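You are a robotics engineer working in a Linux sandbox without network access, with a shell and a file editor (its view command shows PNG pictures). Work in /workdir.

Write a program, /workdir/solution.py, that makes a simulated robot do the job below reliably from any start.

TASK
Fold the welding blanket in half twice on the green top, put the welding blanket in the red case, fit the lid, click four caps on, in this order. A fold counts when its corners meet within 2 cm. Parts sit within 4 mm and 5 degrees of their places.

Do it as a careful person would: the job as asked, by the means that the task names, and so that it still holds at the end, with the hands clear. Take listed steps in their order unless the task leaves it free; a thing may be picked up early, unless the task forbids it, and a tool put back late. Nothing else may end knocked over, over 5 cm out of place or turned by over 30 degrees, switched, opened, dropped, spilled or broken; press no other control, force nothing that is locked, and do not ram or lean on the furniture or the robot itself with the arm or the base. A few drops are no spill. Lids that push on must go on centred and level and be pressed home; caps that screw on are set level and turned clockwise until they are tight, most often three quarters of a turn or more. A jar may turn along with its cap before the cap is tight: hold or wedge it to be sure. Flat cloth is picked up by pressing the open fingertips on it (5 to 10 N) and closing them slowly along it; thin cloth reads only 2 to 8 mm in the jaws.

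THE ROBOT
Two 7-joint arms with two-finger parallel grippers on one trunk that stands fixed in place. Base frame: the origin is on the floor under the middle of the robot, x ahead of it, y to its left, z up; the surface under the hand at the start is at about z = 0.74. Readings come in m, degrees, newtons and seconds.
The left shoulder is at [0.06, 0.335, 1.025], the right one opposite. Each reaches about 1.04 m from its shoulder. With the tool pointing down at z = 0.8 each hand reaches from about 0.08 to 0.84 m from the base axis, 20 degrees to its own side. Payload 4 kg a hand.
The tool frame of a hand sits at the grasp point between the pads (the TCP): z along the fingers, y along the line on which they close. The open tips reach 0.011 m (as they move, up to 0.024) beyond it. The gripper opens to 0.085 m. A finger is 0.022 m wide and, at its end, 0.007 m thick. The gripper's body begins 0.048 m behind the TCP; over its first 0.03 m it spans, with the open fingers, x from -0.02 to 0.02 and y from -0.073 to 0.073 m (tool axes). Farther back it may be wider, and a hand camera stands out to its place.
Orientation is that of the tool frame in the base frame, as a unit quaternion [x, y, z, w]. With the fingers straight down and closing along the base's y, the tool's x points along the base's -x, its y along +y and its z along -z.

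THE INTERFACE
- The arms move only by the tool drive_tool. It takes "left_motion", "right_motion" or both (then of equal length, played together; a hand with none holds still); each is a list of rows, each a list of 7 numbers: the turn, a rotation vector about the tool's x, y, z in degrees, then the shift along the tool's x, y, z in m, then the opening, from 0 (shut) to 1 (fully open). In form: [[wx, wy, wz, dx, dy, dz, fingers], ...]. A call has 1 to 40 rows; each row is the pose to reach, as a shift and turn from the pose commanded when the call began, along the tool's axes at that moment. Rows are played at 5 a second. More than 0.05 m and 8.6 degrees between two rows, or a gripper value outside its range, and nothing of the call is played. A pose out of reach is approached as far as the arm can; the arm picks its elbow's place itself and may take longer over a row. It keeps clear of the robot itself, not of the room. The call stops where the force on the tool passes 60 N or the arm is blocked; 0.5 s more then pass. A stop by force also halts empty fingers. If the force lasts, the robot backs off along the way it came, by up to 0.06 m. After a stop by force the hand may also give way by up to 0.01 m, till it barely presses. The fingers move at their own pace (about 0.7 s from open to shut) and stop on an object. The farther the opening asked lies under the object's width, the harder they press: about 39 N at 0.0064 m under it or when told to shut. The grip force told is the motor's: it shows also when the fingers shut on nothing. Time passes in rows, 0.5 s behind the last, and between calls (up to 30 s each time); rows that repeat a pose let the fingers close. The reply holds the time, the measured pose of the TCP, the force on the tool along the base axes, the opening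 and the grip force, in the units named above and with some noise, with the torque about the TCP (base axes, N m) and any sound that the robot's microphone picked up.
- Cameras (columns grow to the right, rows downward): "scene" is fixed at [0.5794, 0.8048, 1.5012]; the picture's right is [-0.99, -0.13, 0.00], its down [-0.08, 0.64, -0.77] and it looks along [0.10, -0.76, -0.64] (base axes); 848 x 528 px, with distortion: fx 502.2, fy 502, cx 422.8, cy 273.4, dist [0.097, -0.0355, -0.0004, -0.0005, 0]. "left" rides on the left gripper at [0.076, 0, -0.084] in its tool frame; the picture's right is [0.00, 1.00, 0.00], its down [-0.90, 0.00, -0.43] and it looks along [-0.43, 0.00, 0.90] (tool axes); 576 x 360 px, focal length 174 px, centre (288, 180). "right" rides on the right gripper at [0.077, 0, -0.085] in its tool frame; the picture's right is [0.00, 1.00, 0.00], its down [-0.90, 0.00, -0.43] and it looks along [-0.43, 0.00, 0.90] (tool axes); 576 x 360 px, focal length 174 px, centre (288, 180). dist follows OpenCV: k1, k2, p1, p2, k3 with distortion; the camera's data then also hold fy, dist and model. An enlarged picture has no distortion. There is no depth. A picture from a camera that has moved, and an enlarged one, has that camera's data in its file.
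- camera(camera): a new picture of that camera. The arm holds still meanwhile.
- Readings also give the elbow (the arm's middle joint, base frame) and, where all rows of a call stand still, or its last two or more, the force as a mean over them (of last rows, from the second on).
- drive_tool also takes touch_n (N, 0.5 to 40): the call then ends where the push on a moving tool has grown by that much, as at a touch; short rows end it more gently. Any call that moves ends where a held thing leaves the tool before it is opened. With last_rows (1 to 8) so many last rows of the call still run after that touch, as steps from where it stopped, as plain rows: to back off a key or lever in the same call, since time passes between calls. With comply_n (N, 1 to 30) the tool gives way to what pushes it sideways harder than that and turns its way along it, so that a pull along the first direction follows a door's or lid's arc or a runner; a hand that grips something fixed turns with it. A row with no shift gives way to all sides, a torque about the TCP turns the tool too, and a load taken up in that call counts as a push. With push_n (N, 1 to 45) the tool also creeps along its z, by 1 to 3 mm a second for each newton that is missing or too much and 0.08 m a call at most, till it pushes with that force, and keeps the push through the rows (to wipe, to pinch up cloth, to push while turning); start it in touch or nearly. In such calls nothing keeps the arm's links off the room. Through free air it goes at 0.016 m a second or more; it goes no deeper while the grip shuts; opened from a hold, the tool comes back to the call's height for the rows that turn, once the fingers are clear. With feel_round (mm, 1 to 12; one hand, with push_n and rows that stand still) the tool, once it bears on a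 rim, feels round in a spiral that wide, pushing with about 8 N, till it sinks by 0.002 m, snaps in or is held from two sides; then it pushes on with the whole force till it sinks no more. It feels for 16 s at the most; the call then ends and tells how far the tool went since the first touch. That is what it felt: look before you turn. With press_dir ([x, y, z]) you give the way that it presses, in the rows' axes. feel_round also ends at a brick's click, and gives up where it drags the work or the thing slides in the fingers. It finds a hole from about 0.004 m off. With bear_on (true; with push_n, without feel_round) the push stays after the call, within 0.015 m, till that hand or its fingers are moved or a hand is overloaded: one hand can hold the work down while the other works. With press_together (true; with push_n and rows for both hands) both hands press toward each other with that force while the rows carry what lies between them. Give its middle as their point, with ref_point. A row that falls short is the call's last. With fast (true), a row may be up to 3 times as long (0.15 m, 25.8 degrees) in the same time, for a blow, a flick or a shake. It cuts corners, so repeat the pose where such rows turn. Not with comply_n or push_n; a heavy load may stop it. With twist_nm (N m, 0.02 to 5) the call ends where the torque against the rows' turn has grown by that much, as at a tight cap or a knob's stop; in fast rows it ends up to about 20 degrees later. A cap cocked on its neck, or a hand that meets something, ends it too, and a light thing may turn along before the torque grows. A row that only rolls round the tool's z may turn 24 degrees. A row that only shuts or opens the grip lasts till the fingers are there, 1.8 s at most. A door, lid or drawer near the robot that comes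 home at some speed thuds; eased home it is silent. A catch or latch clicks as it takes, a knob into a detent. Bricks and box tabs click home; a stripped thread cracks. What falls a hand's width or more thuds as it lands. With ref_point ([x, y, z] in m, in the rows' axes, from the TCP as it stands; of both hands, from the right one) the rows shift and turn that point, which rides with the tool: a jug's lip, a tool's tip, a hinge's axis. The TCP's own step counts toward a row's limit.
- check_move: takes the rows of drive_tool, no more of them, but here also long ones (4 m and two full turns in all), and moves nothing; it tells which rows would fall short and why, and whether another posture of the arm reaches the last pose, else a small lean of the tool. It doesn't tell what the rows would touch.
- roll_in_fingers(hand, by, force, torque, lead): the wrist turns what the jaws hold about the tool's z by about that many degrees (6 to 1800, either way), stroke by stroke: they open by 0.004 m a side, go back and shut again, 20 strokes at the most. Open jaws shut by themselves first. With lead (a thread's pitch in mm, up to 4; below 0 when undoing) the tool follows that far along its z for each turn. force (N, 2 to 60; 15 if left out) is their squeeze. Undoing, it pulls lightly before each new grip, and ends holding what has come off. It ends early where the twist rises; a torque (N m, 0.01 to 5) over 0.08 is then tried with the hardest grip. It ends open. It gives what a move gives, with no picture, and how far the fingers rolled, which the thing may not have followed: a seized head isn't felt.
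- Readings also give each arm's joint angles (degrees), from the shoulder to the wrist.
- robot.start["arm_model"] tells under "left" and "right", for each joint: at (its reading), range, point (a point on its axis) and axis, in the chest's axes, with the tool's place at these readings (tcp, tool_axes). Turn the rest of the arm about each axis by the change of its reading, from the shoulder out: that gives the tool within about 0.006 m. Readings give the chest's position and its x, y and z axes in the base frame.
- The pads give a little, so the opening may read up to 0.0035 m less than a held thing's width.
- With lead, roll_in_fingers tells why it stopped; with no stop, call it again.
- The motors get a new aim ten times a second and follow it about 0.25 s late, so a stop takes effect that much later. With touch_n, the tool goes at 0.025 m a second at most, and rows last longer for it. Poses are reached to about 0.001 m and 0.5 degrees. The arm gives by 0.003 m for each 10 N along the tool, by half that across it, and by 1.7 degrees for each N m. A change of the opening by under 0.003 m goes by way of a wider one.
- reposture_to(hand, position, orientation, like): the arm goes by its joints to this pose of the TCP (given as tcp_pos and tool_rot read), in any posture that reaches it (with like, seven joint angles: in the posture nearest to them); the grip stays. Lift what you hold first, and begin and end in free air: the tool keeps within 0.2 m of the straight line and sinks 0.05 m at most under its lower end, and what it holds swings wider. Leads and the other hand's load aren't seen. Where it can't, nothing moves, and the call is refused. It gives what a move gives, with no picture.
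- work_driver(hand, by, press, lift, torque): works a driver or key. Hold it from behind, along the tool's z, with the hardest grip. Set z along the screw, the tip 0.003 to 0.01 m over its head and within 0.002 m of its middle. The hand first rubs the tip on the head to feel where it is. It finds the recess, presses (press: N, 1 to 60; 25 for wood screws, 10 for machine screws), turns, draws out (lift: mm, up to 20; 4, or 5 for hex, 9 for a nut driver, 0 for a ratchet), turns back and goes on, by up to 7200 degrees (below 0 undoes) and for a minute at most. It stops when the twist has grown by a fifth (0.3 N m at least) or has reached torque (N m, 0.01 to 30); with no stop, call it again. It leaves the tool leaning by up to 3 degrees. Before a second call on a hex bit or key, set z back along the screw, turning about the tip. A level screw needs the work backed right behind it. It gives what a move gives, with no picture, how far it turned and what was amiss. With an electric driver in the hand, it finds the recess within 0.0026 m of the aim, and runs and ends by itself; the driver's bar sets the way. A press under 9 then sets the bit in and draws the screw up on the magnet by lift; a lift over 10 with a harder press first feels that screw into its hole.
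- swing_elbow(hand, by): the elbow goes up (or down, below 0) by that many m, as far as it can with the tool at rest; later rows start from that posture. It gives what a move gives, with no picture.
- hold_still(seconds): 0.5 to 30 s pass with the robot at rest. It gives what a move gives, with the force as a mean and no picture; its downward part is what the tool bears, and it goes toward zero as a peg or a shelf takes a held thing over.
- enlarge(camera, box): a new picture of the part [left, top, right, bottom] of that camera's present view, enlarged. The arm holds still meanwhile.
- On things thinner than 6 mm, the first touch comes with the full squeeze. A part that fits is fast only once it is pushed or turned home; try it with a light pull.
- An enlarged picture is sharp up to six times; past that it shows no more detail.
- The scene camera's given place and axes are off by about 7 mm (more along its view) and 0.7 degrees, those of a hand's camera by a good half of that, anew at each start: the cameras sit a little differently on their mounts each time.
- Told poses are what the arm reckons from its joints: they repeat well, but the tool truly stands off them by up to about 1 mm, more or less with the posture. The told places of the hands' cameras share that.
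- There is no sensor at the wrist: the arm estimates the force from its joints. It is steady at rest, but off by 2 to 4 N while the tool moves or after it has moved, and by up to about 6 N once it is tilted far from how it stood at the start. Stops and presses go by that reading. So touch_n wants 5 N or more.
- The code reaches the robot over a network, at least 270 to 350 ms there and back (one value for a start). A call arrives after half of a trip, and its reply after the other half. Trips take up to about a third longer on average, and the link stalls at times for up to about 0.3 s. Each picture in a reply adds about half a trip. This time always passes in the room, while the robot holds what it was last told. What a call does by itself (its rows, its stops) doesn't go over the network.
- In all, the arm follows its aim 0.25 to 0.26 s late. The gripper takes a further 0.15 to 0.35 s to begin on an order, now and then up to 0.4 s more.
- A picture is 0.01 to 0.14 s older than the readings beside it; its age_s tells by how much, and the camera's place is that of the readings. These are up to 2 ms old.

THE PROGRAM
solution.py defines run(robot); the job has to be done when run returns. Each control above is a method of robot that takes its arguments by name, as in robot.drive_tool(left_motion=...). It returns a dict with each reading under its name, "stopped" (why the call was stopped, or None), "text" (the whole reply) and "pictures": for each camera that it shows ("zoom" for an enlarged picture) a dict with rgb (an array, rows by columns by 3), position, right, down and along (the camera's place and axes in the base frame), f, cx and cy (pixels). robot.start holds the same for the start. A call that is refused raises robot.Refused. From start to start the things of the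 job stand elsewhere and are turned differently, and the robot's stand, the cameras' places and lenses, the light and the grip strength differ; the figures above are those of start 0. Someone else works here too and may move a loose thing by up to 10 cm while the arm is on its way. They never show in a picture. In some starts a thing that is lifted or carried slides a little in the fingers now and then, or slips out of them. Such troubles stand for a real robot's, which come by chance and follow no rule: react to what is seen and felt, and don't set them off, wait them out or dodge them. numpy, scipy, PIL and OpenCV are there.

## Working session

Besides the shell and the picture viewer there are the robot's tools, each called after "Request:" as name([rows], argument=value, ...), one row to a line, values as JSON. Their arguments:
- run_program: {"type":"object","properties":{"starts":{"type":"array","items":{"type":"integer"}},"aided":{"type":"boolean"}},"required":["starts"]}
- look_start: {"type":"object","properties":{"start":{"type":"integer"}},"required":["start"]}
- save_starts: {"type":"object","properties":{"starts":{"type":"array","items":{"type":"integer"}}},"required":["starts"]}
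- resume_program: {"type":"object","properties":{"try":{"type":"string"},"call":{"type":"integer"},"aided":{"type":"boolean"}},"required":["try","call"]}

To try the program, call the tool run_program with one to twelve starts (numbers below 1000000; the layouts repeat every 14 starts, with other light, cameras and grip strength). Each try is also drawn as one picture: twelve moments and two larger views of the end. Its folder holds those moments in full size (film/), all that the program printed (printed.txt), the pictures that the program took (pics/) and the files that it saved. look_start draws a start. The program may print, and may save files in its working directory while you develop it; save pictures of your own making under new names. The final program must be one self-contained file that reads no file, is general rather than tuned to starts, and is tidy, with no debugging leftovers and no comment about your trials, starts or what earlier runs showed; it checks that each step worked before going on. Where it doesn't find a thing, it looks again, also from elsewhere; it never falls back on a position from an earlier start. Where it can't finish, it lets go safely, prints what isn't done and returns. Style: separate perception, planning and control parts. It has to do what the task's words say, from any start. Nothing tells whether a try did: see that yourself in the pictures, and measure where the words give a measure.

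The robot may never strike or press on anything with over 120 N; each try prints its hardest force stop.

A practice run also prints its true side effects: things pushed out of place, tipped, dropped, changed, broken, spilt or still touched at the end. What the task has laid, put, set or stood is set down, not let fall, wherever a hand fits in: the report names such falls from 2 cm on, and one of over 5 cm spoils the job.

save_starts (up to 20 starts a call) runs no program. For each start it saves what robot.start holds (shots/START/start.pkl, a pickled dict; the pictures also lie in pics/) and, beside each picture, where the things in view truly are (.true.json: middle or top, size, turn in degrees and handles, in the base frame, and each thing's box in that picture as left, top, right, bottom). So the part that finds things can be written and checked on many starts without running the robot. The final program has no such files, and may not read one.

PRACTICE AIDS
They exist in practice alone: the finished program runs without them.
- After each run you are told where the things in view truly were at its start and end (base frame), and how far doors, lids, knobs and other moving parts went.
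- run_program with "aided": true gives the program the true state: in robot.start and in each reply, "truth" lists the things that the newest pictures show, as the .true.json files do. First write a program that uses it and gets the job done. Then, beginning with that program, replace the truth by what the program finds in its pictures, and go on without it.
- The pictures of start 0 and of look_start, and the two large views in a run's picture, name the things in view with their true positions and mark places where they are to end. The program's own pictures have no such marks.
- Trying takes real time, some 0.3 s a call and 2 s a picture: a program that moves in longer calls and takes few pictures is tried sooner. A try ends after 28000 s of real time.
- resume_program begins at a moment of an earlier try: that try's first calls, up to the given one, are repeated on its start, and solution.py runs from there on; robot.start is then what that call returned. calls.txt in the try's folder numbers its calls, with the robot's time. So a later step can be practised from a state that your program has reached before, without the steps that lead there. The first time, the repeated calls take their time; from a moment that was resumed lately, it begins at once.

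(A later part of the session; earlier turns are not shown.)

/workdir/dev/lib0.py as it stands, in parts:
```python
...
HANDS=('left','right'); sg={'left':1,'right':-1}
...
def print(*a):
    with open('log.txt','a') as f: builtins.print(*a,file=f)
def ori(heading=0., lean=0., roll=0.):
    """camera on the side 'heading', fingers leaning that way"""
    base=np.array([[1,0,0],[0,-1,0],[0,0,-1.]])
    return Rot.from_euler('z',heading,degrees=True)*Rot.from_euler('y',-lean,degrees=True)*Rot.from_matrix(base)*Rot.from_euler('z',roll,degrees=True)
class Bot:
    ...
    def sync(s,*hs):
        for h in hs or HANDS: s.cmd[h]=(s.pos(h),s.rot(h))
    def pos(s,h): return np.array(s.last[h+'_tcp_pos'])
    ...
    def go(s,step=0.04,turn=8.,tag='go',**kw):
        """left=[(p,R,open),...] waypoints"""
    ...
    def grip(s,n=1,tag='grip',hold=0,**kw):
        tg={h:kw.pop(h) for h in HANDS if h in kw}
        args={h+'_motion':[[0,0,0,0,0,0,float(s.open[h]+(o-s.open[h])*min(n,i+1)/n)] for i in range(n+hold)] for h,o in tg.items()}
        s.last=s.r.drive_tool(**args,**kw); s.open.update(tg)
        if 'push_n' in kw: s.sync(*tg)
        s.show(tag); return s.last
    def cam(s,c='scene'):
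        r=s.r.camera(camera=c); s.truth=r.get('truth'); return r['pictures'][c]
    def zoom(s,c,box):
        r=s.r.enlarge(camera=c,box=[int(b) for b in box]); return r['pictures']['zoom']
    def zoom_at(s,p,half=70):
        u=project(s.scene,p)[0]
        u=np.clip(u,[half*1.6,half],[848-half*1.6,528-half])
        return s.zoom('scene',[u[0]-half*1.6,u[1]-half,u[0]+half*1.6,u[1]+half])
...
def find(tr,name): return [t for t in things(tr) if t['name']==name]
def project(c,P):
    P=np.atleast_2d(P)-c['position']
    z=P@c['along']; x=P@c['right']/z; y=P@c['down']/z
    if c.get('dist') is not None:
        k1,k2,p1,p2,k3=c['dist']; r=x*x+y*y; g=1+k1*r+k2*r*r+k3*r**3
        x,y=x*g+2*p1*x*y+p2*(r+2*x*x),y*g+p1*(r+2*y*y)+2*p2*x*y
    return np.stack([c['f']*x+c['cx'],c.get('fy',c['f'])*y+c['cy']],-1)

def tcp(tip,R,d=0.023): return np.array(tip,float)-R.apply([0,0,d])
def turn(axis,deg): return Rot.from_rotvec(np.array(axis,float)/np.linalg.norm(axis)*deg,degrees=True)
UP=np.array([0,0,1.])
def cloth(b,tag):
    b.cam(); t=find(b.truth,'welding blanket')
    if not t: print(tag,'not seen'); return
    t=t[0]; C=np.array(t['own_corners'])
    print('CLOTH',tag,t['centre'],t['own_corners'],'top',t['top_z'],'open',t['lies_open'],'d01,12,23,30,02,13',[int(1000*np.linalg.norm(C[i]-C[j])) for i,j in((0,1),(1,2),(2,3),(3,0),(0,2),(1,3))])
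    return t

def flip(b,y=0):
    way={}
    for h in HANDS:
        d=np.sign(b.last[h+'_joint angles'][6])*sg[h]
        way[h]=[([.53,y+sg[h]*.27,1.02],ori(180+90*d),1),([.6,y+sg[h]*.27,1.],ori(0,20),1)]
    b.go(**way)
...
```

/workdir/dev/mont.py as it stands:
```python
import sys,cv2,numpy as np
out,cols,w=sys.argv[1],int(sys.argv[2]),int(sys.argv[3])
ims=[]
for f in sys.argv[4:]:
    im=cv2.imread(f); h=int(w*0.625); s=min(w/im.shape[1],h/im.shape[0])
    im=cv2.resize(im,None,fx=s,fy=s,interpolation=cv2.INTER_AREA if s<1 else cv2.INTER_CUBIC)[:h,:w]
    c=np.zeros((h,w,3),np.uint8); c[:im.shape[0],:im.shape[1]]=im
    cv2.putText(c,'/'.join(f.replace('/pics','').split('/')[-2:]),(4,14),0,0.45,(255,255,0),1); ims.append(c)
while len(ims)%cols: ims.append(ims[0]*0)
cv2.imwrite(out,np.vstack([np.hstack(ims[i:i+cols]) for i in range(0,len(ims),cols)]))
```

```bash
cd /workdir/runs; for d in 004*; do echo $d; grep -A1 -E 'resq|grip|stop=s.*left the|out of reach' $d/log.txt | grep -v '^--' | sed -E 's/tip \[[^]]*\]//g; s/j4 [0-9.]*//g' | paste - - | cut -c1-190 | tail -n +2 | head -n -1; grep CLOTH $d/log.txt | sed -E 's/\[\[.*\]\]//'; done
```

```text
004_start0
[grip] t=22.8 real=23 stop=None []	    l  F[0.1, 1.1, 6.8] w 0.002 38.8  | r  F[-1.4, 0.5, 5.9] w 0.0023 39.2  |
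CLOTH hang [0.736, -0.07, 0.86]  top 0.965 open 0.06 d01,12,23,30,02,13 [400, 10, 401, 9, 409, 392]
CLOTH fold1 [0.679, -0.071, 0.742]  top 0.756 open 0.52 d01,12,23,30,02,13 [400, 10, 401, 10, 410, 391]
004_start10
[grip] t=24.6 real=26 stop=None []	    l  F[0.1, -0.6, 7.7] w 0.0025 10.7  | r  F[-1.9, -0.1, 7.5] w 0.0025 14.1  |
[resq] t=30.7 real=37 stop=None []	    l  F[0.2, -0.8, 7.6] w 0.0025 10.1  | r  F[-1.7, -0.3, 7.5] w 0.0025 14.3  |
[resq0] t=36.7 real=46 stop=None []	    l  F[0.3, -0.8, 7.8] w 0.0025 10.1  | r  F[-1.8, -0.3, 7.5] w 0.0025 13.8  |
[resq] t=42.9 real=59 stop=None []	    l  F[0.4, -0.9, 7.8] w 0.0025 10.0  | r  F[-1.6, -0.4, 7.7] w 0.0025 14.6  |
[resq0] t=49.0 real=70 stop=None []	    l  F[0.2, -1.0, 7.7] w 0.0025 10.3  | r  F[-2.0, -0.4, 7.8] w 0.0025 14.2  |
[resq] t=55.1 real=81 stop=None []	    l  F[0.3, -0.9, 7.7] w 0.0025 10.9  | r  F[-2.1, -0.5, 7.7] w 0.0025 14.3  |
[resq0] t=61.2 real=93 stop=None []	    l  F[0.3, -1.1, 7.9] w 0.0025 10.7  | r  F[-2.3, -0.3, 7.5] w 0.0025 13.3  |
CLOTH hang [0.721, -0.131, 0.859]  top 0.967 open 0.07 d01,12,23,30,02,13 [400, 5, 401, 29, 400, 402]
CLOTH fold1 [0.679, -0.129, 0.742]  top 0.759 open 0.52 d01,12,23,30,02,13 [393, 5, 395, 48, 398, 390]
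004_start11
[grip] t=18.1 real=17 stop=None []	    l  F[-2.2, 1.5, 6.4] w 0.0084 26.6  | r  F[2.0, 0.4, 6.7] w 0.0 22.3  |
[go] t=20.0 real=25 stop=stopped in row 3 (right hand): the held thing left the tool; the comma []	    l  F[-1.0, 0.8, 1.4] w 0.0081 26.4  | r  F[1.8, 1.1, 0.4] w 0.0 22.0  |
CLOTH hang [0.735, 0.067, 0.789]  top 0.957 open 0.56 d01,12,23,30,02,13 [372, 375, 300, 117, 328, 258]
CLOTH fold1 [0.734, 0.08, 0.746]  top 0.783 open 0.5 d01,12,23,30,02,13 [270, 357, 299, 20, 280, 273]
004_start2
[grip] t=24.1 real=30 stop=None []	    l  F[0.6, -0.6, 7.0] w 0.0026 9.7  | r  F[1.3, 0.1, 7.1] w 0.0029 9.4  |
[resq] t=30.2 real=41 stop=None []	    l  F[0.6, -0.3, 7.2] w 0.0026 9.9  | r  F[1.4, -0.3, 7.1] w 0.0029 9.1  |
[resq0] t=36.3 real=53 stop=None []	    l  F[0.8, -0.3, 7.1] w 0.0026 9.3  | r  F[1.1, -0.4, 7.4] w 0.0029 9.3  |
[resq] t=42.3 real=62 stop=None []	    l  F[0.9, -0.3, 6.9] w 0.0026 9.4  | r  F[1.4, -0.2, 7.2] w 0.0029 8.9  |
[resq0] t=48.4 real=71 stop=None []	    l  F[0.7, -0.4, 7.0] w 0.0026 9.6  | r  F[1.4, -0.6, 7.3] w 0.0029 8.6  |
[resq] t=54.4 real=82 stop=None []	    l  F[0.6, -0.5, 7.2] w 0.0026 9.7  | r  F[1.3, -0.7, 7.0] w 0.0029 9.4  |
[resq0] t=60.5 real=92 stop=None []	    l  F[0.5, -0.5, 7.2] w 0.0026 10.0  | r  F[1.0, -0.8, 7.1] w 0.0029 9.5  |
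CLOTH hang [0.724, -0.066, 0.86]  top 0.964 open 0.09 d01,12,23,30,02,13 [401, 20, 399, 15, 411, 389]
CLOTH fold1 [0.679, -0.064, 0.742]  top 0.756 open 0.52 d01,12,23,30,02,13 [400, 10, 400, 12, 410, 390]
004_start4
[grip] t=18.7 real=17 stop=None []	    l  F[-0.6, -0.9, 6.6] w 0.002 21.1  | r  F[-1.7, 0.1, 6.4] w 0.0024 20.8  |
[go] t=23.1 real=28 stop=None ['right hand out of reach, approached as far as the arm can: row 5 (row 5: joint 4 at its end (1 is at the shoulder); short by 0.01 m and 0.0 degrees)']	    l  
CLOTH hang [0.74, -0.01, 0.838]  top 0.943 open 0.11 d01,12,23,30,02,13 [397, 23, 392, 19, 412, 378]
CLOTH fold1 [0.676, -0.012, 0.743]  top 0.759 open 0.51 d01,12,23,30,02,13 [392, 13, 397, 22, 405, 384]
004_start8
[grip] t=19.3 real=18 stop=None []	    l  F[-0.8, 0.2, 7.3] w 0.0023 37.9  | r  F[-1.2, 1.5, 6.4] w 0.0023 38.0  |
CLOTH hang [0.739, -0.113, 0.861]  top 0.966 open 0.07 d01,12,23,30,02,13 [400, 12, 400, 11, 411, 389]
CLOTH fold1 [0.68, -0.114, 0.742]  top 0.756 open 0.54 d01,12,23,30,02,13 [399, 11, 401, 10, 410, 390]
```

```bash
cd /workdir; cat > dev/lg.sh <<'EOF'
#!/bin/bash
# compact log view
python3 - "$@" <<'PY'
import sys,re
for d in sys.argv[1:]:
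    print('==',d)
    t=open(d+'/log.txt').read().replace('\n    l tip',' l').replace('stop=None []','').replace('stopped in ','').replace('r tip','r')
    t=re.sub(r' j4 [0-9.]+','',t); t=re.sub(r': the force on the tool[^\[]*\[\]','',t); t=re.sub(r' real=\d+','',t); t=re.sub(r' +',' ',t)
    print(t)
PY
EOF
chmod +x dev/lg.sh; dev/lg.sh runs/004_start10 | sed -n '4,7p;14,22p' | cut -c1-200;  dev/lg.sh runs/004_start2 | sed -n '14,19p' | cut -c1-200; dev/lg.sh runs/004_start11 | sed -n '4,7p' | cut -c1-200;  python3 dev/mont.py pics/a.png 3 500 runs/004_start{0,10,11}/pics/*zoom.png
```

```text
[touch] t=13.0 stop=row 11 (left hand) l [0.7172 0.0485 0.743 ] F[-1.3, 0.6, 0.0] w 0.0507 0.1 | r [ 0.7281 -0.3112 0.7552] F[1.0, -2.4, 2.0] w 0.0507 0.2 |
[touch] t=15.9 stop=row 10 (right hand) l [0.7156 0.0491 0.7432] F[0.1, -0.3, -0.6] w 0.0507 0.2 | r [ 0.7285 -0.3113 0.7426] F[1.0, -1.5, 3.5] w 0.0507 0.3 |
[grip] t=17.2 l [0.7169 0.0487 0.7428] F[-1.4, 0.1, 6.5] w 0.0512 0.4 | r [ 0.7287 -0.3113 0.7424] F[0.0, -1.3, 6.5] w 0.0512 1.3 |
[grip] t=24.6 l [0.7191 0.0476 0.7463] F[0.1, -0.6, 7.7] w 0.0025 10.7 | r [ 0.7293 -0.3108 0.7457] F[-1.9, -0.1, 7.5] w 0.0025 14.1 |
[go] t=63.9 l [0.7136 0.0493 0.8428] F[-1.0, -1.4, -0.6] w 0.0025 10.6 | r [ 0.727 -0.3101 0.8459] F[1.2, -1.0, -0.8] w 0.0025 14.1 |
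[go] t=66.2 l [0.7141 0.0483 0.9519] F[-0.9, -0.6, 0.1] w 0.0025 10.5 | r [ 0.7267 -0.31 0.9555] F[2.3, -1.3, -0.1] w 0.0025 14.1 |
CLOTH hang [0.721, -0.131, 0.859] [[0.71, 0.07, 0.75], [0.723, -0.33, 0.769], [0.725, -0.329, 0.774], [0.716, 0.072, 0.779]] top 0.967 open 0.07 d01,12,23,30,02,13 [400, 5, 401, 29, 400, 402]
[go] t=69.5 l [0.8207 0.0491 0.9706] F[-1.2, -1.5, -0.4] w 0.0025 10.4 | r [ 0.8207 -0.31 0.971 ] F[1.3, -0.7, 0.5] w 0.0025 13.8 |
[go] t=74.0 l [0.5908 0.0488 0.7608] F[-0.1, -0.2, 2.4] w 0.0025 10.5 | r [ 0.5911 -0.3106 0.7606] F[1.9, 0.0, 2.5] w 0.0025 14.1 |
[grip] t=75.8 l [0.5909 0.0484 0.7609] F[-0.3, 0.2, 1.9] w 0.0216 0.0 | r [ 0.5914 -0.3107 0.7605] F[1.6, -1.5, 2.2] w 0.0216 0.0 |
[go] t=80.8 l [0.5081 0.1688 0.9789] F[-0.1, -0.3, 1.8] w 0.0851 0.0 | r [ 0.5091 -0.4325 0.9771] F[2.5, -1.9, 1.7] w 0.0851 0.0 |
CLOTH fold1 [0.679, -0.129, 0.742] [[0.785, 0.072, 0.741], [0.771, -0.321, 0.741], [0.771, -0.326, 0.742], [0.737, 0.068, 0.742]] top 0.759 open 0.52 d01,12,23,30,02,13 [393, 5, 395, 48, 398, 390]

[go] t=63.0 l [0.715 0.1177 0.846 ] F[1.8, -2.0, 0.1] w 0.0019 10.0 | r [ 0.7289 -0.2515 0.8452] F[0.4, 1.1, 0.0] w 0.0029 9.2 |
[go] t=65.1 l [0.716 0.1169 0.9553] F[2.2, -2.5, 0.3] w 0.0026 9.5 | r [ 0.7303 -0.2514 0.9541] F[1.0, 0.3, -0.1] w 0.0029 9.0 |
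CLOTH hang [0.724, -0.066, 0.86] [[0.709, 0.143, 0.769], [0.725, -0.258, 0.766], [0.743, -0.267, 0.769], [0.714, 0.131, 0.777]] top 0.964 open 0.09 d01,12,23,30,02,13 [401, 20, 399, 15, 411, 389]
[go] t=68.1 l [0.8202 0.1168 0.9694] F[1.1, -2.2, 0.3] w 0.0026 9.6 | r [ 0.8205 -0.2519 0.9705] F[-1.7, 1.4, -0.1] w 0.0029 9.2 |
[go] t=72.6 l [0.5903 0.1191 0.7611] F[0.2, -2.3, 3.1] w 0.0019 9.0 | r [ 0.5908 -0.2508 0.761 ] F[-1.7, 0.7, 1.7] w 0.0029 9.2 |
[grip] t=74.2 l [0.5902 0.1196 0.7613] F[-0.2, -0.7, 3.0] w 0.0211 0.1 | r [ 0.5912 -0.2508 0.7612] F[-2.3, -0.1, 2.4] w 0.0218 0.0 |
[touch] t=12.2 stop=row 10 (left hand) l [0.734 0.1522 0.7444] F[-0.8, 0.9, 1.2] w 0.0257 0.0 | r [ 0.7398 -0.1968 0.7548] F[4.2, 0.7, -2.1] w 0.0257 0.1 |
[touch] t=14.9 stop=row 9 (right hand) l [0.734 0.1523 0.7444] F[-0.9, 0.8, 0.6] w 0.0257 0.1 | r [ 0.7405 -0.1966 0.7465] F[2.2, 1.6, 0.2] w 0.0257 0.3 |
[grip] t=16.1 l [0.7349 0.1524 0.7444] F[-1.9, 1.9, 6.3] w 0.0259 0.7 | r [ 0.7406 -0.1966 0.7462] F[1.6, 1.1, 6.6] w 0.0257 0.1 |
[grip] t=18.1 l [0.7354 0.1517 0.7446] F[-2.2, 1.5, 6.4] w 0.0084 26.6 | r [ 0.7417 -0.1966 0.7461] F[2.0, 0.4, 6.7] w 0.0 22.3 |
```

View /workdir/pics/a.png

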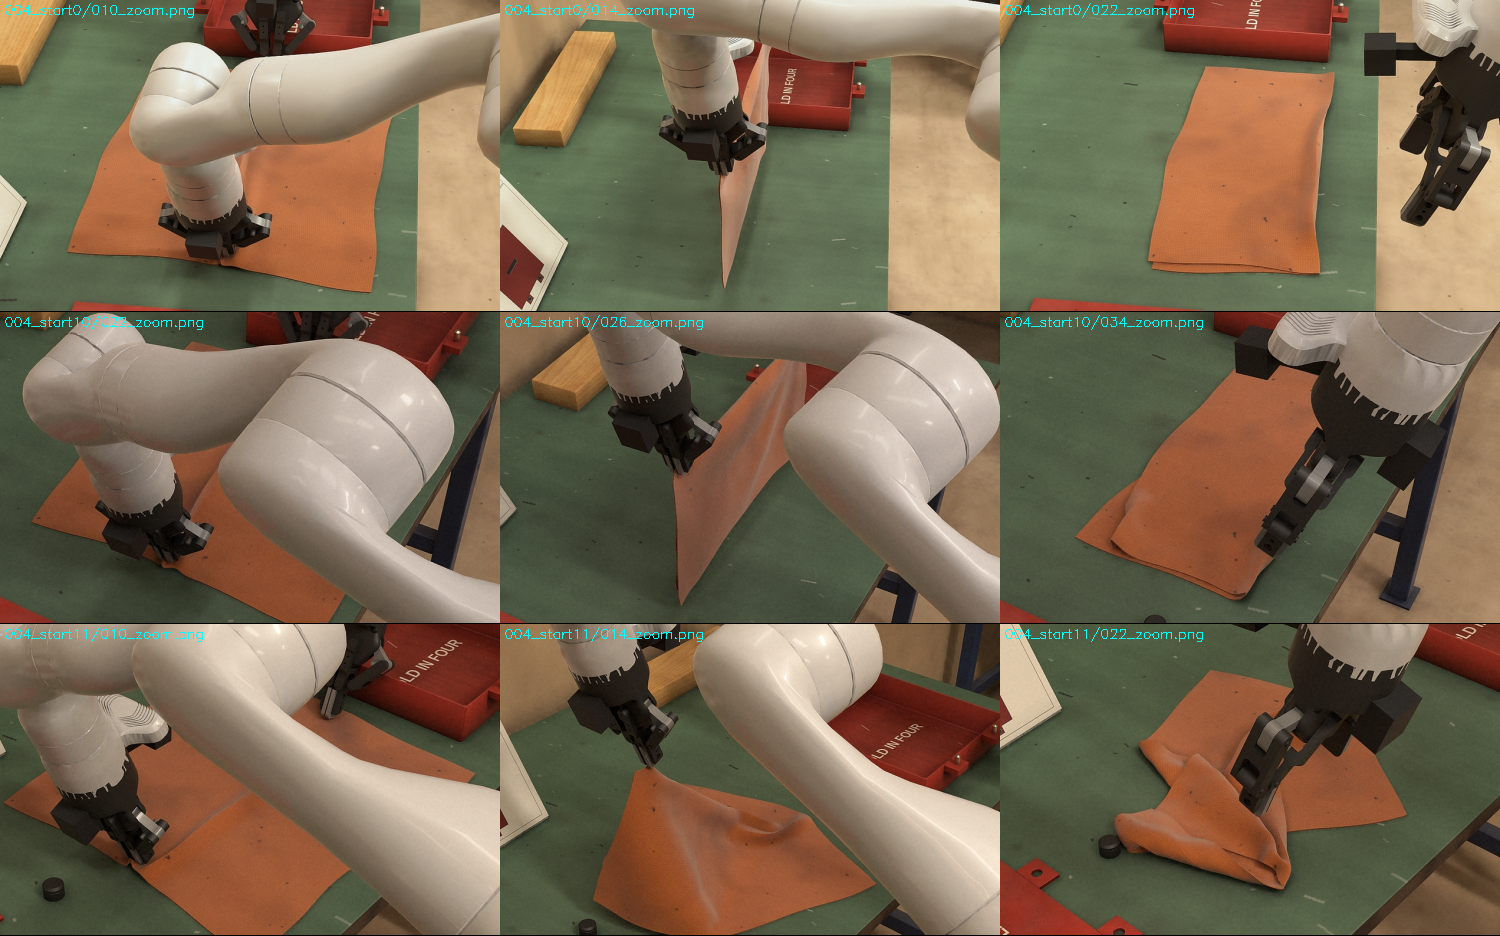

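```bash
cd /workdir/dev; cat > e4.py <<'EOF'
def run(robot):
    b=Bot(robot); b.scene=b.cam()
    h='right'
    # left camera looks at the free edge from the far-left
    b.go(left=[([.75,.2,.95],ori(-60,30),1),([.83,.1,.86],turn([0,-1,0],12)*ori(-110,55),1)])
    for k,(lean,op,F,n) in enumerate([(3,.4,8,6),(3,.55,8,8),(3,.4,14,6),(3,.55,14,1),(3,.7,10,8),(20,.5,10,6)]):
        R=ori(0,lean); c=np.array([.748,-.07-.0*k,.742])
        b.go(right=[(tcp(c+[0,0,.06],R),R,op),(tcp(c+[0,0,.014],R),R,op)])
        b.go(right=(tcp(c+[0,0,-.015],R),R),step=0.002,touch_n=6,tag='touch')
        pd=list(R.inv().apply(-UP))
        b.grip(n=2,right=op,push_n=F,press_dir=pd)
        b.grip(n=n,hold=1,right=0,push_n=F,press_dir=pd,tag=f'PINCH {lean,op,F,n}')
        p=b.pos(h)
        b.go(right=(p+[0,0,.06],R),step=.015,tag='LIFT')
        cl=b.cam('left'); u=project(cl,c+[0,0,.03])[0]; b.zoom('left',[u[0]-80,u[1]-50,u[0]+80,u[1]+50])
        b.go(right=(p+[0,0,.001],R),step=.015)
        b.grip(n=3,right=op+.1,push_n=4,press_dir=pd)
        b.go(right=(p+[0,0,.06],R),step=.03)
        cloth(b,'after')
EOF
cat lib0.py e4.py > ../solution.py
```

```text
(no output)
```

Request:
resume_program(try="004_start0", call=18, aided=true)

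```text
start 0: the program ran to its end; ended at 179 s after 68 calls; force stops 0; side effects: none; picture: runs/005_start0/film.png
truly, at the start (base frame, m): welding blanket middle [0.734, -0.071, 0.741], its own corners [[0.535, 0.14, 0.741], [0.529, -0.262, 0.741], [0.926, -0.275, 0.741], [0.933, 0.126, 0.741]], 100% lying open; green top top [0.87, -0.05, 0.74], turned -90.0 degrees; blanket case top [0.715, -0.435, 0.744], turned -90.0 degrees; case lid middle [0.758, 0.323, 0.758], turned 92.0 degrees; black cap middle [0.551, 0.202, 0.748], turned -95.0 degrees; black cap middle [0.547, 0.325, 0.748], turned 1.0 degrees; black cap middle [0.554, 0.252, 0.748], turned -32.0 degrees; black cap middle [0.568, 0.399, 0.748], turned 9.0 degrees; red case middle [0.715, -0.435, 0.773], turned -90.0 degrees
truly, at the end (base frame, m): welding blanket middle [0.708, -0.065, 0.744], its own corners [[0.768, 0.153, 0.741], [0.811, -0.226, 0.741], [0.837, -0.176, 0.741], [0.822, 0.004, 0.741]], 45% lying open; green top top [0.87, -0.05, 0.74], turned -90.0 degrees; case lid middle [0.758, 0.323, 0.758], turned 92.0 degrees; black cap middle [0.551, 0.202, 0.748], turned -95.0 degrees; black cap middle [0.547, 0.325, 0.748], turned 1.0 degrees; black cap middle [0.554, 0.252, 0.748], turned -32.0 degrees; black cap middle [0.568, 0.399, 0.748], turned 9.0 degrees; leaflet middle [1.09, 0.265, 0.873], turned -89.0 degrees; red case middle [0.715, -0.435, 0.773], turned -90.0 degrees
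```

```bash
cd /workdir; D=$(ls -d runs/* | tail -1); dev/lg.sh $D | grep -E 'PINCH|LIFT|CLOTH|reach|==' | sed -E 's/ l \[[^|]*\|//' | cut -c1-200; python3 dev/mont.py pics/a.png 3 500 $D/pics/*zoom.png
```

```text
== runs/005_start0
[go] t=48.4 stop=None ['left hand out of reach, approached as far as the arm can: row 14 (row 14: joint 4 at its end (1 is at the shoulder); short by 0.018 m and 6.0 degrees)'] r [ 0.5088 -0.3723 0.97
[PINCH (3, 0.4, 8, 6)] t=60.2 r [ 0.7504 -0.0724 0.7415] F[-1.7, -1.8, 8.7] w 0.002 38.7 |
[LIFT] t=61.8 r [ 0.7486 -0.0715 0.7934] F[-1.3, 0.0, -1.8] w 0.002 38.5 |
CLOTH after [0.687, -0.064, 0.742] [[0.768, 0.141, 0.741], [0.786, -0.238, 0.741], [0.802, -0.228, 0.741], [0.794, 0.1, 0.741]] top 0.765 open 0.5 d01,12,23,30,02,13 [379, 18, 328, 48, 370, 338]
[PINCH (3, 0.55, 8, 8)] t=83.7 r [ 0.7484 -0.0679 0.742 ] F[-1.2, 1.6, 8.0] w 0.0043 7.9 |
[LIFT] t=85.6 r [ 0.7467 -0.0697 0.7944] F[-1.7, 0.0, -0.6] w 0.0023 39.0 |
CLOTH after [0.688, -0.061, 0.743] [[0.761, 0.152, 0.741], [0.792, -0.228, 0.741], [0.808, -0.218, 0.741], [0.799, 0.066, 0.741]] top 0.763 open 0.49 d01,12,23,30,02,13 [381, 18, 284, 94, 372, 294]
[PINCH (3, 0.4, 14, 6)] t=106.6 r [ 0.751 -0.0649 0.7429] F[-1.1, 2.8, 14.3] w 0.004 4.4 |
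[LIFT] t=108.4 r [ 0.7473 -0.0697 0.7882] F[-1.7, 0.3, -1.0] w 0.0023 38.6 |
CLOTH after [0.69, -0.06, 0.743] [[0.756, 0.158, 0.741], [0.797, -0.223, 0.741], [0.813, -0.214, 0.741], [0.8, 0.058, 0.741]] top 0.77 open 0.49 d01,12,23,30,02,13 [383, 18, 272, 109, 376, 281]
[PINCH (3, 0.55, 14, 1)] t=127.6 r [ 0.75 -0.065 0.7425] F[-1.7, 3.8, 14.1] w 0.0043 10.9 |
[LIFT] t=129.4 r [ 0.7472 -0.0694 0.7897] F[-1.7, -0.5, -0.1] w 0.004 9.2 |
CLOTH after [0.696, -0.06, 0.743] [[0.756, 0.163, 0.741], [0.803, -0.221, 0.741], [0.821, -0.209, 0.741], [0.807, 0.04, 0.741]] top 0.768 open 0.48 d01,12,23,30,02,13 [386, 21, 249, 133, 377, 261]
[PINCH (3, 0.7, 10, 8)] t=150.7 r [ 0.7505 -0.0675 0.7428] F[-2.0, 1.4, 9.6] w 0.0068 9.3 |
[LIFT] t=152.8 r [ 0.7476 -0.0695 0.7933] F[-0.4, -0.1, 0.1] w 0.0029 38.8 |
CLOTH after [0.706, -0.064, 0.744] [[0.765, 0.155, 0.741], [0.807, -0.225, 0.741], [0.833, -0.178, 0.741], [0.821, 0.016, 0.744]] top 0.772 open 0.46 d01,12,23,30,02,13 [382, 53, 194, 149, 339, 241]
[PINCH (20, 0.5, 10, 6)] t=170.1 r [ 0.7512 -0.0657 0.7465] F[-0.7, 2.9, 10.1] w 0.0029 38.6 |
[LIFT] t=171.7 r [ 0.749 -0.0702 0.7967] F[-1.2, 0.6, -0.7] w 0.0029 39.3 |
CLOTH after [0.708, -0.065, 0.744] [[0.768, 0.153, 0.741], [0.811, -0.226, 0.741], [0.837, -0.176, 0.741], [0.822, 0.004, 0.741]] top 0.771 open 0.45 d01,12,23,30,02,13 [381, 56, 180, 158, 336, 230]
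```

View /workdir/pics/a.png

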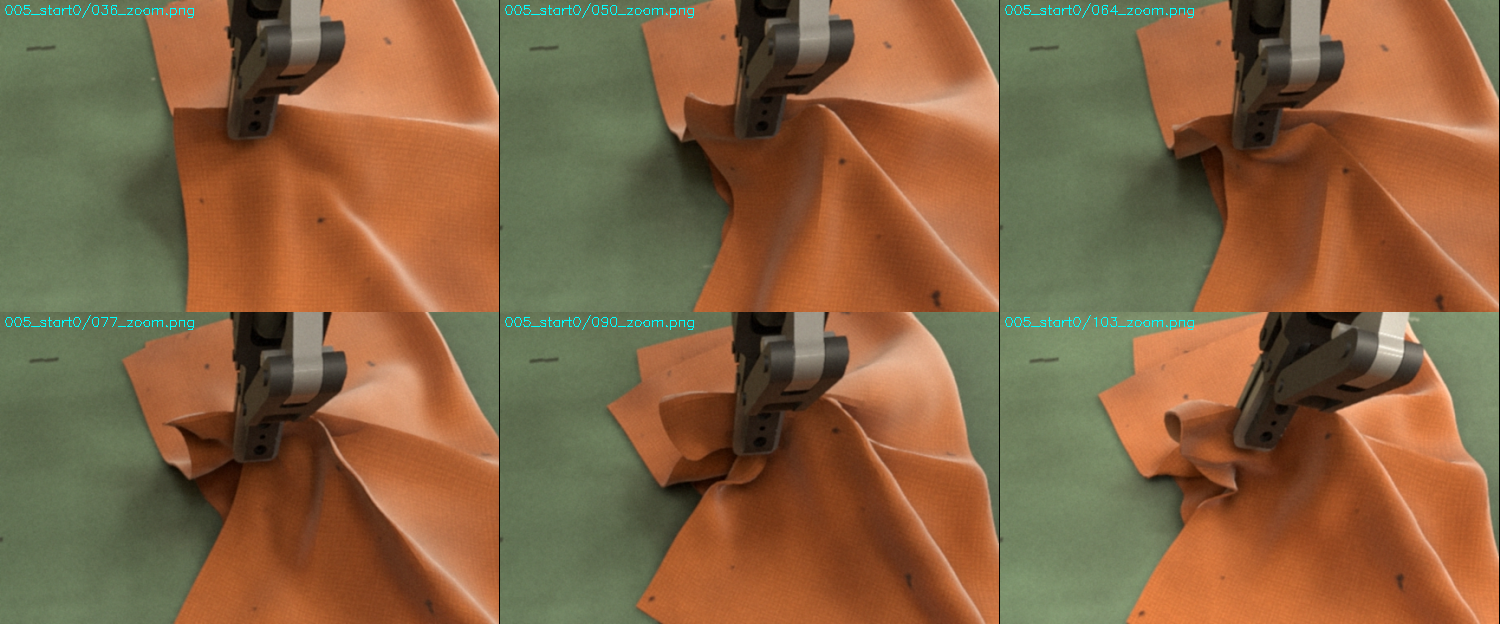

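```bash
cd /workdir; cat > dev/off.py <<'EOF'
import json,cv2,numpy as np
np.set_printoptions(precision=4, suppress=True, linewidth=160)
def load(f):
    c=json.load(open(f[:-4]+'.json')); c={k:(np.array(v) if isinstance(v,list) else v) for k,v in c.items()}
    c['rgb']=cv2.imread(f)[:,:,::-1].copy(); return c
def project(c,P):
    P=np.asarray(P,float)-c['position']
    z=P@c['along']; x=P@c['right']/z; y=P@c['down']/z
    if c.get('dist') is not None:
        k1,k2,p1,p2,k3=c['dist']; r=x*x+y*y; g=1+k1*r+k2*r*r+k3*r**3
        x,y=x*g+2*p1*x*y+p2*(r+2*x*x),y*g+p1*(r+2*y*y)+2*p2*x*y
    return np.stack([c['f']*x+c['cx'],c.get('fy',c['f'])*y+c['cy']],-1)
def ortho(c,x0,x1,y0,y1,z,s=0.001):
    X,Y=np.meshgrid(np.arange(x1,x0,-s),np.arange(y1,y0,-s),indexing='ij')
    u=project(c,np.stack([X,Y,X*0+z],-1)).astype(np.float32)-.5
    return cv2.remap(c['rgb'],u[...,0],u[...,1],cv2.INTER_CUBIC),X,Y
EOF
python3 - <<'EOF'
import sys; sys.path.insert(0,'dev')
from off import *
c=load('runs/002_start0/pics/006_right.png')
im,X,Y=ortho(c,.49,.98,-.29,.16,.741)
m=(im[...,0].astype(int)-im[...,1]>25)
for y in np.arange(.12,-.261,-.02):
    j=np.argmin(abs(Y[0]-y)); xs=X[:,0][m[:,j]&(X[:,0]>.52)]; print(round(y,2),round(xs.min(),3),round(xs.max(),3),end=' | ')
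print()
for x in np.arange(.55,.921,.03):
    i=np.argmin(abs(X[:,0]-x)); ys=Y[0][m[i]]; print(round(x,2),round(ys.min(),3),round(ys.max(),3),end=' | ')
c2=load('runs/004_start0/pics/022_zoom.png'); im2,_,_=ortho(c2,.49,.98,-.29,.16,.742)
c3=load('start0/pics/000_scene.png'); im3,_,_=ortho(c3,-.1,.88,-.45,.45,.74,.002)
cv2.imwrite('pics/a.png',np.hstack([im,im2,im3])[:,:,::-1])
EOF
```

```text
0.12 0.536 0.932 | 0.1 0.535 0.934 | 0.08 0.536 0.935 | 0.06 0.538 0.935 | 0.04 0.54 0.935 | 0.02 0.543 0.935 | -0.0 0.544 0.937 | -0.02 0.544 0.939 | -0.04 0.542 0.941 | -0.06 0.54 0.941 | -0.08 0.538 0.939 | -0.1 0.538 0.937 | -0.12 0.538 0.934 | -0.14 0.543 0.932 | -0.16 0.536 0.931 | -0.18 0.532 0.931 | -0.2 0.529 0.93 | -0.22 0.527 0.929 | -0.24 0.529 0.927 | -0.26 0.534 0.926 | 
0.55 -0.26 0.14 | 0.58 -0.26 0.14 | 0.61 -0.261 0.137 | 0.64 -0.262 0.132 | 0.67 -0.266 0.129 | 0.7 -0.271 0.128 | 0.73 -0.274 0.128 | 0.76 -0.274 0.126 | 0.79 -0.273 0.122 | 0.82 -0.272 0.122 | 0.85 -0.273 0.123 | 0.88 -0.274 0.126 | 0.91 -0.272 0.127 | 
```

View /workdir/pics/a.png

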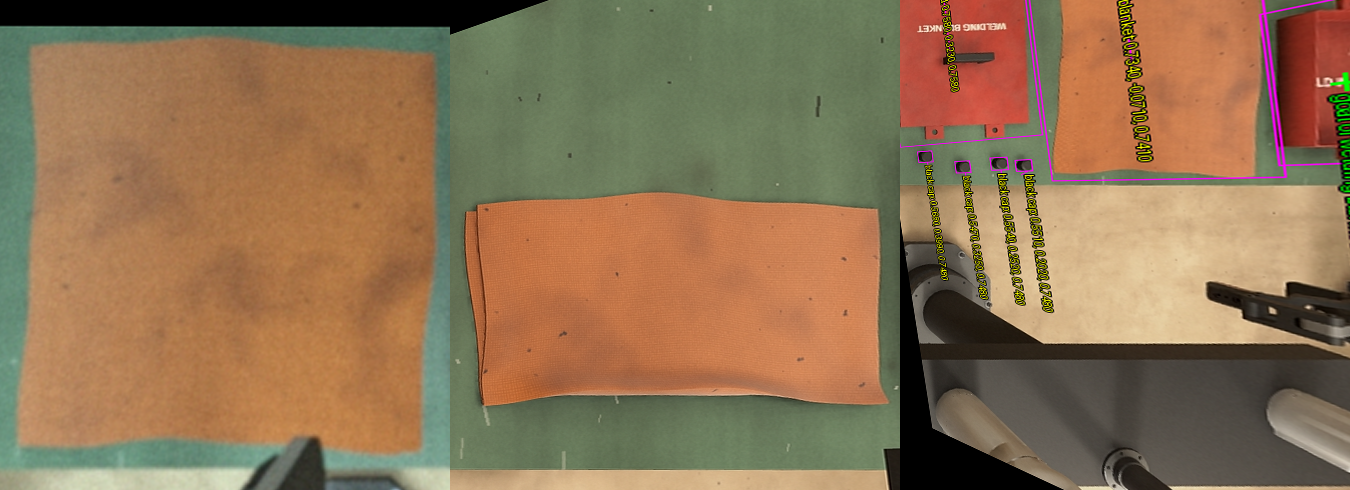

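```bash
cd /workdir/dev; cat >> lib0.py <<'EOF'
def heel(p,R):
    """TCP so that the lowest fingertip edge is at p"""
    x=R.apply([1,0,0]); s=-np.sign(x[2])
    return np.array(p,float)-R.apply([0.010*s,0,0.023])
def pinch(b,g,R,op,F=7,n=6):
    b.go(**{h:[(heel(g[h]+[0,0,.08],R[h]),R[h],op),(heel(g[h]+[0,0,.012],R[h]),R[h],op)] for h in g})
    for h in g:
        b.go(**{h:(heel(g[h]+[0,0,-.015],R[h]),R[h])},step=0.002,touch_n=6,tag='touch')
    hs=list(g)
    pd=sum(R[h].inv().apply(-UP) for h in g); pd=list(pd/np.linalg.norm(pd))
    b.grip(n=2,**{h:op for h in g},push_n=F,press_dir=pd)
    b.grip(n=n,hold=1,**{h:0 for h in g},push_n=F,press_dir=pd,tag='PINCH')
def fold1(b,T,op=.42,n=6,lean=20):
    C=np.array(T['own_corners']); c=np.array(T['centre'])
    v=C[0]+C[3]-C[1]-C[2]; v[2]=0; v/=np.linalg.norm(v); yaw=np.degrees(np.arctan2(-v[0],v[1]))
    half=.183; c[0]-=.002
    R={h:ori(yaw-90*sg[h],lean) for h in HANDS}
    g={h:c+sg[h]*half*v for h in HANDS}
    pinch(b,g,R,op,n=n)
    def pose(h,x,z,a,yw=0):
        Rk=turn([0,-1,0],a)*ori(-90*sg[h],lean)
        return (heel([x,c[1]+sg[h]*half,0.741+z],Rk),Rk)
    b.go(**{h:[(heel(g[h]+[0,0,.05],R[h]),R[h]),pose(h,c[0]-.01,.14,7),pose(h,c[0]-.03,.23,12),pose(h,.52,.23,5)] for h in HANDS},step=0.02)
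    b.sync(); cloth(b,'hang')
    b.go(**{h:[pose(h,.525,.20,0),pose(h,.56,.16,0),pose(h,.62,.105,-5),pose(h,.68,.05,-8),pose(h,.725,.01,-7)] for h in HANDS},step=0.02)
    b.grip(n=1,hold=1,left=0.3,right=0.3)
    b.go(**{h:[pose(h,.755,.012,-2),pose(h,.765,.03,2),pose(h,.74,.1,8),([.6,c[1]+sg[h]*.25,1.],ori(0,20),1)] for h in HANDS},step=0.025)
    T=cloth(b,'fold1'); b.zoom_at(T['centre'],90); b.cam('left')
    return T
EOF
cat > e5.py <<'EOF'
def run(robot):
    b=Bot(robot); b.scene=robot.start['pictures']['scene']
    T=find(robot.start['truth'],'welding blanket')[0]
    flip(b,T['centre'][1])
    T=fold1(b,T)
    C=np.array(T['own_corners']); c=np.array(T['centre'])
    Fp=(C[2]+C[3])/2-[.011,0,0]; Fp[1]=c[1]+.002; Fp[2]=.741
    O=np.array([C[:,0].mean()+.192,Fp[1],.741])
    R={'left':ori(0,30,180),'right':ori(0,16)}
    g={'left':Fp+[.008,0,0],'right':O-[.008,0,0]}
    b.go(left=[([.52,c[1]+.2,.95],ori(0,20,90)),([.48,c[1]+.1,.9],R['left'])])
    pinch(b,g,R,.42)
    b.zoom_at(c,70); b.cam('left'); b.cam('right')
    def pose(h,y,z,a,dx=0):
        Rk=turn([1,0,0],a)*R[h]
        return (heel([g[h][0]+dx,y,0.741+z],Rk),Rk)
    y0=Fp[1]; yf=min(-.11,y0-.03)
    b.go(**{h:[pose(h,y0,.1,4)] for h in HANDS},step=.02); b.zoom_at(c,90)
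    b.go(**{h:[pose(h,y0,.23,15),pose(h,yf+.2,.23,22)] for h in HANDS},step=.02); b.sync(); cloth(b,'hang2'); b.zoom_at(b.pos('left')+[.08,0,-.1],90)
    b.go(**{h:[pose(h,yf+.2,.2,22),pose(h,yf+.165,.16,25),pose(h,yf+.105,.105,25),pose(h,yf+.045,.05,25),pose(h,yf,.012,25)] for h in HANDS},step=.02)
    b.grip(n=1,hold=1,left=0.3,right=0.3)
    b.go(**{h:[pose(h,yf-.025,.025,22),pose(h,yf-.03,.08,15)] for h in HANDS},step=.02)
    b.go(left=([.45,.2,.95],R['left']),right=([.6,yf,1.],ori(0,20),1))
    T=cloth(b,'fold2'); b.zoom_at(T['centre'],70); b.cam('right')
EOF
cat lib0.py e5.py > ../solution.py
```

```text
(no output)
```

Request:
run_program(starts=[0,3,8], aided=true)

```text
start 0: the program ran to its end; ended at 86 s after 35 calls; force stops 0; side effects: none; picture: runs/006_start0/film.png
truly, at the start (base frame, m): welding blanket middle [0.734, -0.071, 0.741], its own corners [[0.535, 0.14, 0.741], [0.529, -0.262, 0.741], [0.926, -0.275, 0.741], [0.933, 0.126, 0.741]], 100% lying open; green top top [0.87, -0.05, 0.74], turned -90.0 degrees; blanket case top [0.715, -0.435, 0.744], turned -90.0 degrees; case lid middle [0.758, 0.323, 0.758], turned 92.0 degrees; black cap middle [0.551, 0.202, 0.748], turned -95.0 degrees; black cap middle [0.547, 0.325, 0.748], turned 1.0 degrees; black cap middle [0.554, 0.252, 0.748], turned -32.0 degrees; black cap middle [0.568, 0.399, 0.748], turned 9.0 degrees; red case middle [0.715, -0.435, 0.773], turned -90.0 degrees
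truly, at the end (base frame, m): welding blanket middle [0.684, -0.004, 0.75], its own corners [[0.539, 0.089, 0.741], [0.556, 0.044, 0.741], [0.709, 0.01, 0.741], [0.63, 0.038, 0.741]], 32% lying open; green top top [0.87, -0.05, 0.74], turned -90.0 degrees; blanket case top [0.715, -0.435, 0.744], turned -90.0 degrees; case lid middle [0.758, 0.323, 0.758], turned 92.0 degrees; black cap middle [0.551, 0.202, 0.748], turned -95.0 degrees; black cap middle [0.547, 0.325, 0.748], turned 1.0 degrees; black cap middle [0.554, 0.252, 0.748], turned -32.0 degrees; black cap middle [0.568, 0.399, 0.748], turned 9.0 degrees; red case middle [0.715, -0.435, 0.773], turned -90.0 degrees

start 3: the program ran to its end; ended at 89 s after 35 calls; force stops 0; side effects: none; picture: runs/006_start3/film.png
truly, at the start (base frame, m): welding blanket middle [0.76, 0.0, 0.741], its own corners [[0.55, 0.2, 0.741], [0.563, -0.201, 0.741], [0.961, -0.194, 0.741], [0.948, 0.207, 0.741]], 100% lying open; green top top [0.87, 0.0, 0.74], turned -90.0 degrees; blanket case top [0.715, -0.385, 0.744], turned -90.0 degrees; case lid middle [0.761, 0.382, 0.758], turned -86.0 degrees; black cap middle [0.566, 0.231, 0.748], turned 158.0 degrees; black cap middle [0.544, 0.284, 0.748], turned 124.0 degrees; black cap middle [0.531, 0.501, 0.748], turned 142.0 degrees; black cap middle [0.568, 0.396, 0.748], turned -152.0 degrees; red case middle [0.715, -0.385, 0.773], turned -90.0 degrees
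truly, at the end (base frame, m): welding blanket middle [0.644, -0.001, 0.742], its own corners [[0.55, 0.2, 0.741], [0.546, -0.181, 0.741], [0.561, -0.192, 0.741], [0.549, 0.185, 0.741]], 48% lying open; green top top [0.87, 0.0, 0.74], turned -90.0 degrees; blanket case top [0.715, -0.385, 0.744], turned -90.0 degrees; case lid middle [0.761, 0.382, 0.758], turned -86.0 degrees; black cap middle [0.566, 0.231, 0.748], turned 158.0 degrees; black cap middle [0.544, 0.284, 0.748], turned 124.0 degrees; black cap middle [0.531, 0.501, 0.748], turned 142.0 degrees; black cap middle [0.568, 0.396, 0.748], turned -152.0 degrees; red case middle [0.715, -0.385, 0.773], turned -90.0 degrees

start 8: the program ran to its end; ended at 90 s after 35 calls; force stops 0; side effects: none; picture: runs/006_start8/film.png
truly, at the start (base frame, m): welding blanket middle [0.738, -0.114, 0.741], its own corners [[0.53, 0.087, 0.741], [0.542, -0.314, 0.741], [0.939, -0.309, 0.741], [0.927, 0.093, 0.741]], 100% lying open; green top top [0.87, -0.1, 0.74], turned -90.0 degrees; blanket case top [0.715, -0.485, 0.744], turned -90.0 degrees; case lid middle [0.765, 0.308, 0.758], turned -170.0 degrees; black cap middle [0.56, 0.137, 0.748], turned -68.0 degrees; black cap middle [0.554, 0.212, 0.748], turned 72.0 degrees; black cap middle [0.578, 0.337, 0.748], turned -155.0 degrees; black cap middle [0.541, 0.418, 0.748], turned -119.0 degrees; red case middle [0.715, -0.485, 0.773], turned -90.0 degrees
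truly, at the end (base frame, m): welding blanket middle [0.686, -0.12, 0.744], its own corners [[0.597, 0.066, 0.742], [0.632, -0.29, 0.741], [0.647, -0.298, 0.741], [0.599, 0.053, 0.741]], 42% lying open; green top top [0.87, -0.1, 0.74], turned -90.0 degrees; blanket case top [0.715, -0.485, 0.744], turned -90.0 degrees; case lid middle [0.765, 0.308, 0.758], turned -170.0 degrees; black cap middle [0.56, 0.137, 0.748], turned -68.0 degrees; black cap middle [0.554, 0.212, 0.748], turned 72.0 degrees; black cap middle [0.578, 0.337, 0.748], turned -155.0 degrees; black cap middle [0.541, 0.418, 0.748], turned -119.0 degrees; red case middle [0.715, -0.485, 0.773], turned -90.0 degrees
```

```bash
cd /workdir; dev/lg.sh runs/006* | grep -E 'PINCH|LIFT|CLOTH|reach|==|left the|itself' | cut -c1-230; python3 dev/mont.py pics/a.png 5 380 runs/006*/pics/*zoom.png
```

```text
== runs/006_start0
[PINCH] t=20.1 l [0.7373 0.1012 0.7452] F[-0.3, 2.0, 6.3] w 0.0023 38.8 | r [ 0.7307 -0.2439 0.7438] F[-2.3, 0.6, 7.6] w 0.0023 39.1 |
CLOTH hang [0.527, -0.07, 0.876] [[0.53, 0.139, 0.785], [0.537, -0.259, 0.782], [0.536, -0.273, 0.787], [0.544, 0.126, 0.782]] top 0.981 open 0.08 d01,12,23,30,02,13 [398, 14, 399, 19, 412, 385]
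CLOTH fold1 [0.642, -0.071, 0.742] [[0.545, 0.138, 0.742], [0.544, -0.262, 0.741], [0.56, -0.275, 0.741], [0.55, 0.126, 0.741]] top 0.757 open 0.52 d01,12,23,30,02,13 [400, 20, 401, 13, 413, 388]
[PINCH] t=63.4 l [ 0.568 -0.0703 0.7472] F[0.4, 0.6, 7.7] w 0.0036 5.1 | r [ 0.7476 -0.07 0.7437] F[-2.2, -0.9, 6.3] w 0.0016 39.1 |
CLOTH hang2 [0.683, 0.085, 0.847] [[0.541, 0.093, 0.763], [0.556, 0.066, 0.787], [0.706, 0.029, 0.741], [0.627, 0.059, 0.741]] top 0.975 open 0.13 d01,12,23,30,02,13 [39, 161, 84, 95, 178, 84]
CLOTH fold2 [0.684, -0.004, 0.75] [[0.539, 0.089, 0.741], [0.556, 0.044, 0.741], [0.709, 0.01, 0.741], [0.63, 0.038, 0.741]] top 0.783 open 0.32 d01,12,23,30,02,13 [48, 156, 83, 104, 187, 74]
== runs/006_start3
[PINCH] t=25.6 l [0.754 0.1715 0.7456] F[2.0, 1.5, 7.1] w 0.0019 35.9 | r [ 0.7641 -0.1714 0.745 ] F[-3.3, 1.3, 7.0] w 0.0019 36.1 |
CLOTH hang [0.525, 0.002, 0.876] [[0.527, 0.207, 0.782], [0.534, -0.19, 0.781], [0.537, -0.196, 0.786], [0.529, 0.187, 0.775]] top 0.98 open 0.09 d01,12,23,30,02,13 [397, 8, 383, 21, 403, 377]
CLOTH fold1 [0.641, -0.001, 0.742] [[0.545, 0.205, 0.741], [0.542, -0.195, 0.741], [0.556, -0.199, 0.741], [0.544, 0.188, 0.741]] top 0.756 open 0.52 d01,12,23,30,02,13 [400, 14, 387, 17, 404, 383]
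[PINCH] t=68.2 l [0.561 0.0014 0.7469] F[4.2, 3.1, 8.1] w 0.0004 6.9 | r [ 0.7451 -0.0015 0.7447] F[-2.2, -0.5, 7.1] w 0.0085 8.0 |
[go] t=71.2 stop=row 3 (left hand): the held thing left the tool; the comman [] l [ 0.5579 -0.0006 0.7735] F[1.9, 0.2, 0.3] w 0.0 0.0 | r [ 0.7429 -0.0014 0.768 ] F[-1.4, 0.5, -2.6] w 0.0 20.8 |
[go] t=74.8 stop=None ['left hand out of reach, approached as far as the arm can: row 11 (row 11: the arm would meet the other arm; short by 0.011 m and 1.0 degrees)'] l [0.5545 0.0003 0.9607] F[2.7, 1.4, -2.9] w 0.0 0.1 | r [0.74
CLOTH hang2 [0.643, 0.001, 0.743] [[0.55, 0.2, 0.741], [0.545, -0.176, 0.741], [0.56, -0.186, 0.741], [0.549, 0.185, 0.741]] top 0.762 open 0.48 d01,12,23,30,02,13 [376, 18, 371, 15, 386, 361]
CLOTH fold2 [0.644, -0.001, 0.742] [[0.55, 0.2, 0.741], [0.546, -0.181, 0.741], [0.561, -0.192, 0.741], [0.549, 0.185, 0.741]] top 0.762 open 0.48 d01,12,23,30,02,13 [381, 18, 377, 15, 392, 366]
== runs/006_start8
[PINCH] t=26.5 l [0.732 0.0583 0.7458] F[0.1, -0.9, 7.2] w 0.0023 37.5 | r [ 0.7412 -0.2874 0.7447] F[-1.5, -0.8, 7.3] w 0.0021 35.8 |
CLOTH hang [0.528, -0.113, 0.877] [[0.527, 0.095, 0.784], [0.537, -0.3, 0.783], [0.535, -0.315, 0.788], [0.545, 0.083, 0.783]] top 0.981 open 0.08 d01,12,23,30,02,13 [395, 15, 398, 21, 410, 383]
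CLOTH fold1 [0.64, -0.114, 0.742] [[0.546, 0.095, 0.742], [0.542, -0.305, 0.741], [0.554, -0.317, 0.741], [0.551, 0.084, 0.741]] top 0.757 open 0.53 d01,12,23,30,02,13 [400, 16, 401, 12, 412, 389]
[PINCH] t=68.5 l [ 0.5627 -0.1138 0.748 ] F[0.6, -1.5, 7.9] w 0.0 22.7 | r [ 0.7447 -0.1137 0.7443] F[-1.6, 0.5, 7.2] w 0.0013 13.6 |
[go] t=71.2 stop=row 3 (left hand): the held thing left the tool; the comman [] l [ 0.5625 -0.1131 0.7756] F[0.3, 0.1, 1.3] w 0.0 22.0 | r [ 0.7445 -0.1143 0.7716] F[-1.9, -0.6, 1.0] w 0.0008 12.9 |
[go] t=74.5 stop=row 7 (right hand): the held thing left the tool; the comma [] l [ 0.5607 -0.1128 0.8753] F[0.0, 1.3, 2.1] w 0.0 22.8 | r [ 0.7427 -0.1122 0.8736] F[-1.1, -1.6, 1.8] w 0.0 3.2 |
CLOTH hang2 [0.682, -0.109, 0.745] [[0.58, 0.073, 0.742], [0.633, -0.288, 0.741], [0.648, -0.296, 0.741], [0.583, 0.061, 0.741]] top 0.785 open 0.44 d01,12,23,30,02,13 [364, 17, 362, 12, 375, 352]
CLOTH fold2 [0.686, -0.12, 0.744] [[0.597, 0.066, 0.742], [0.632, -0.29, 0.741], [0.647, -0.298, 0.741], [0.599, 0.053, 0.741]] top 0.774 open 0.42 d01,12,23,30,02,13 [357, 17, 354, 13, 367, 344]
```

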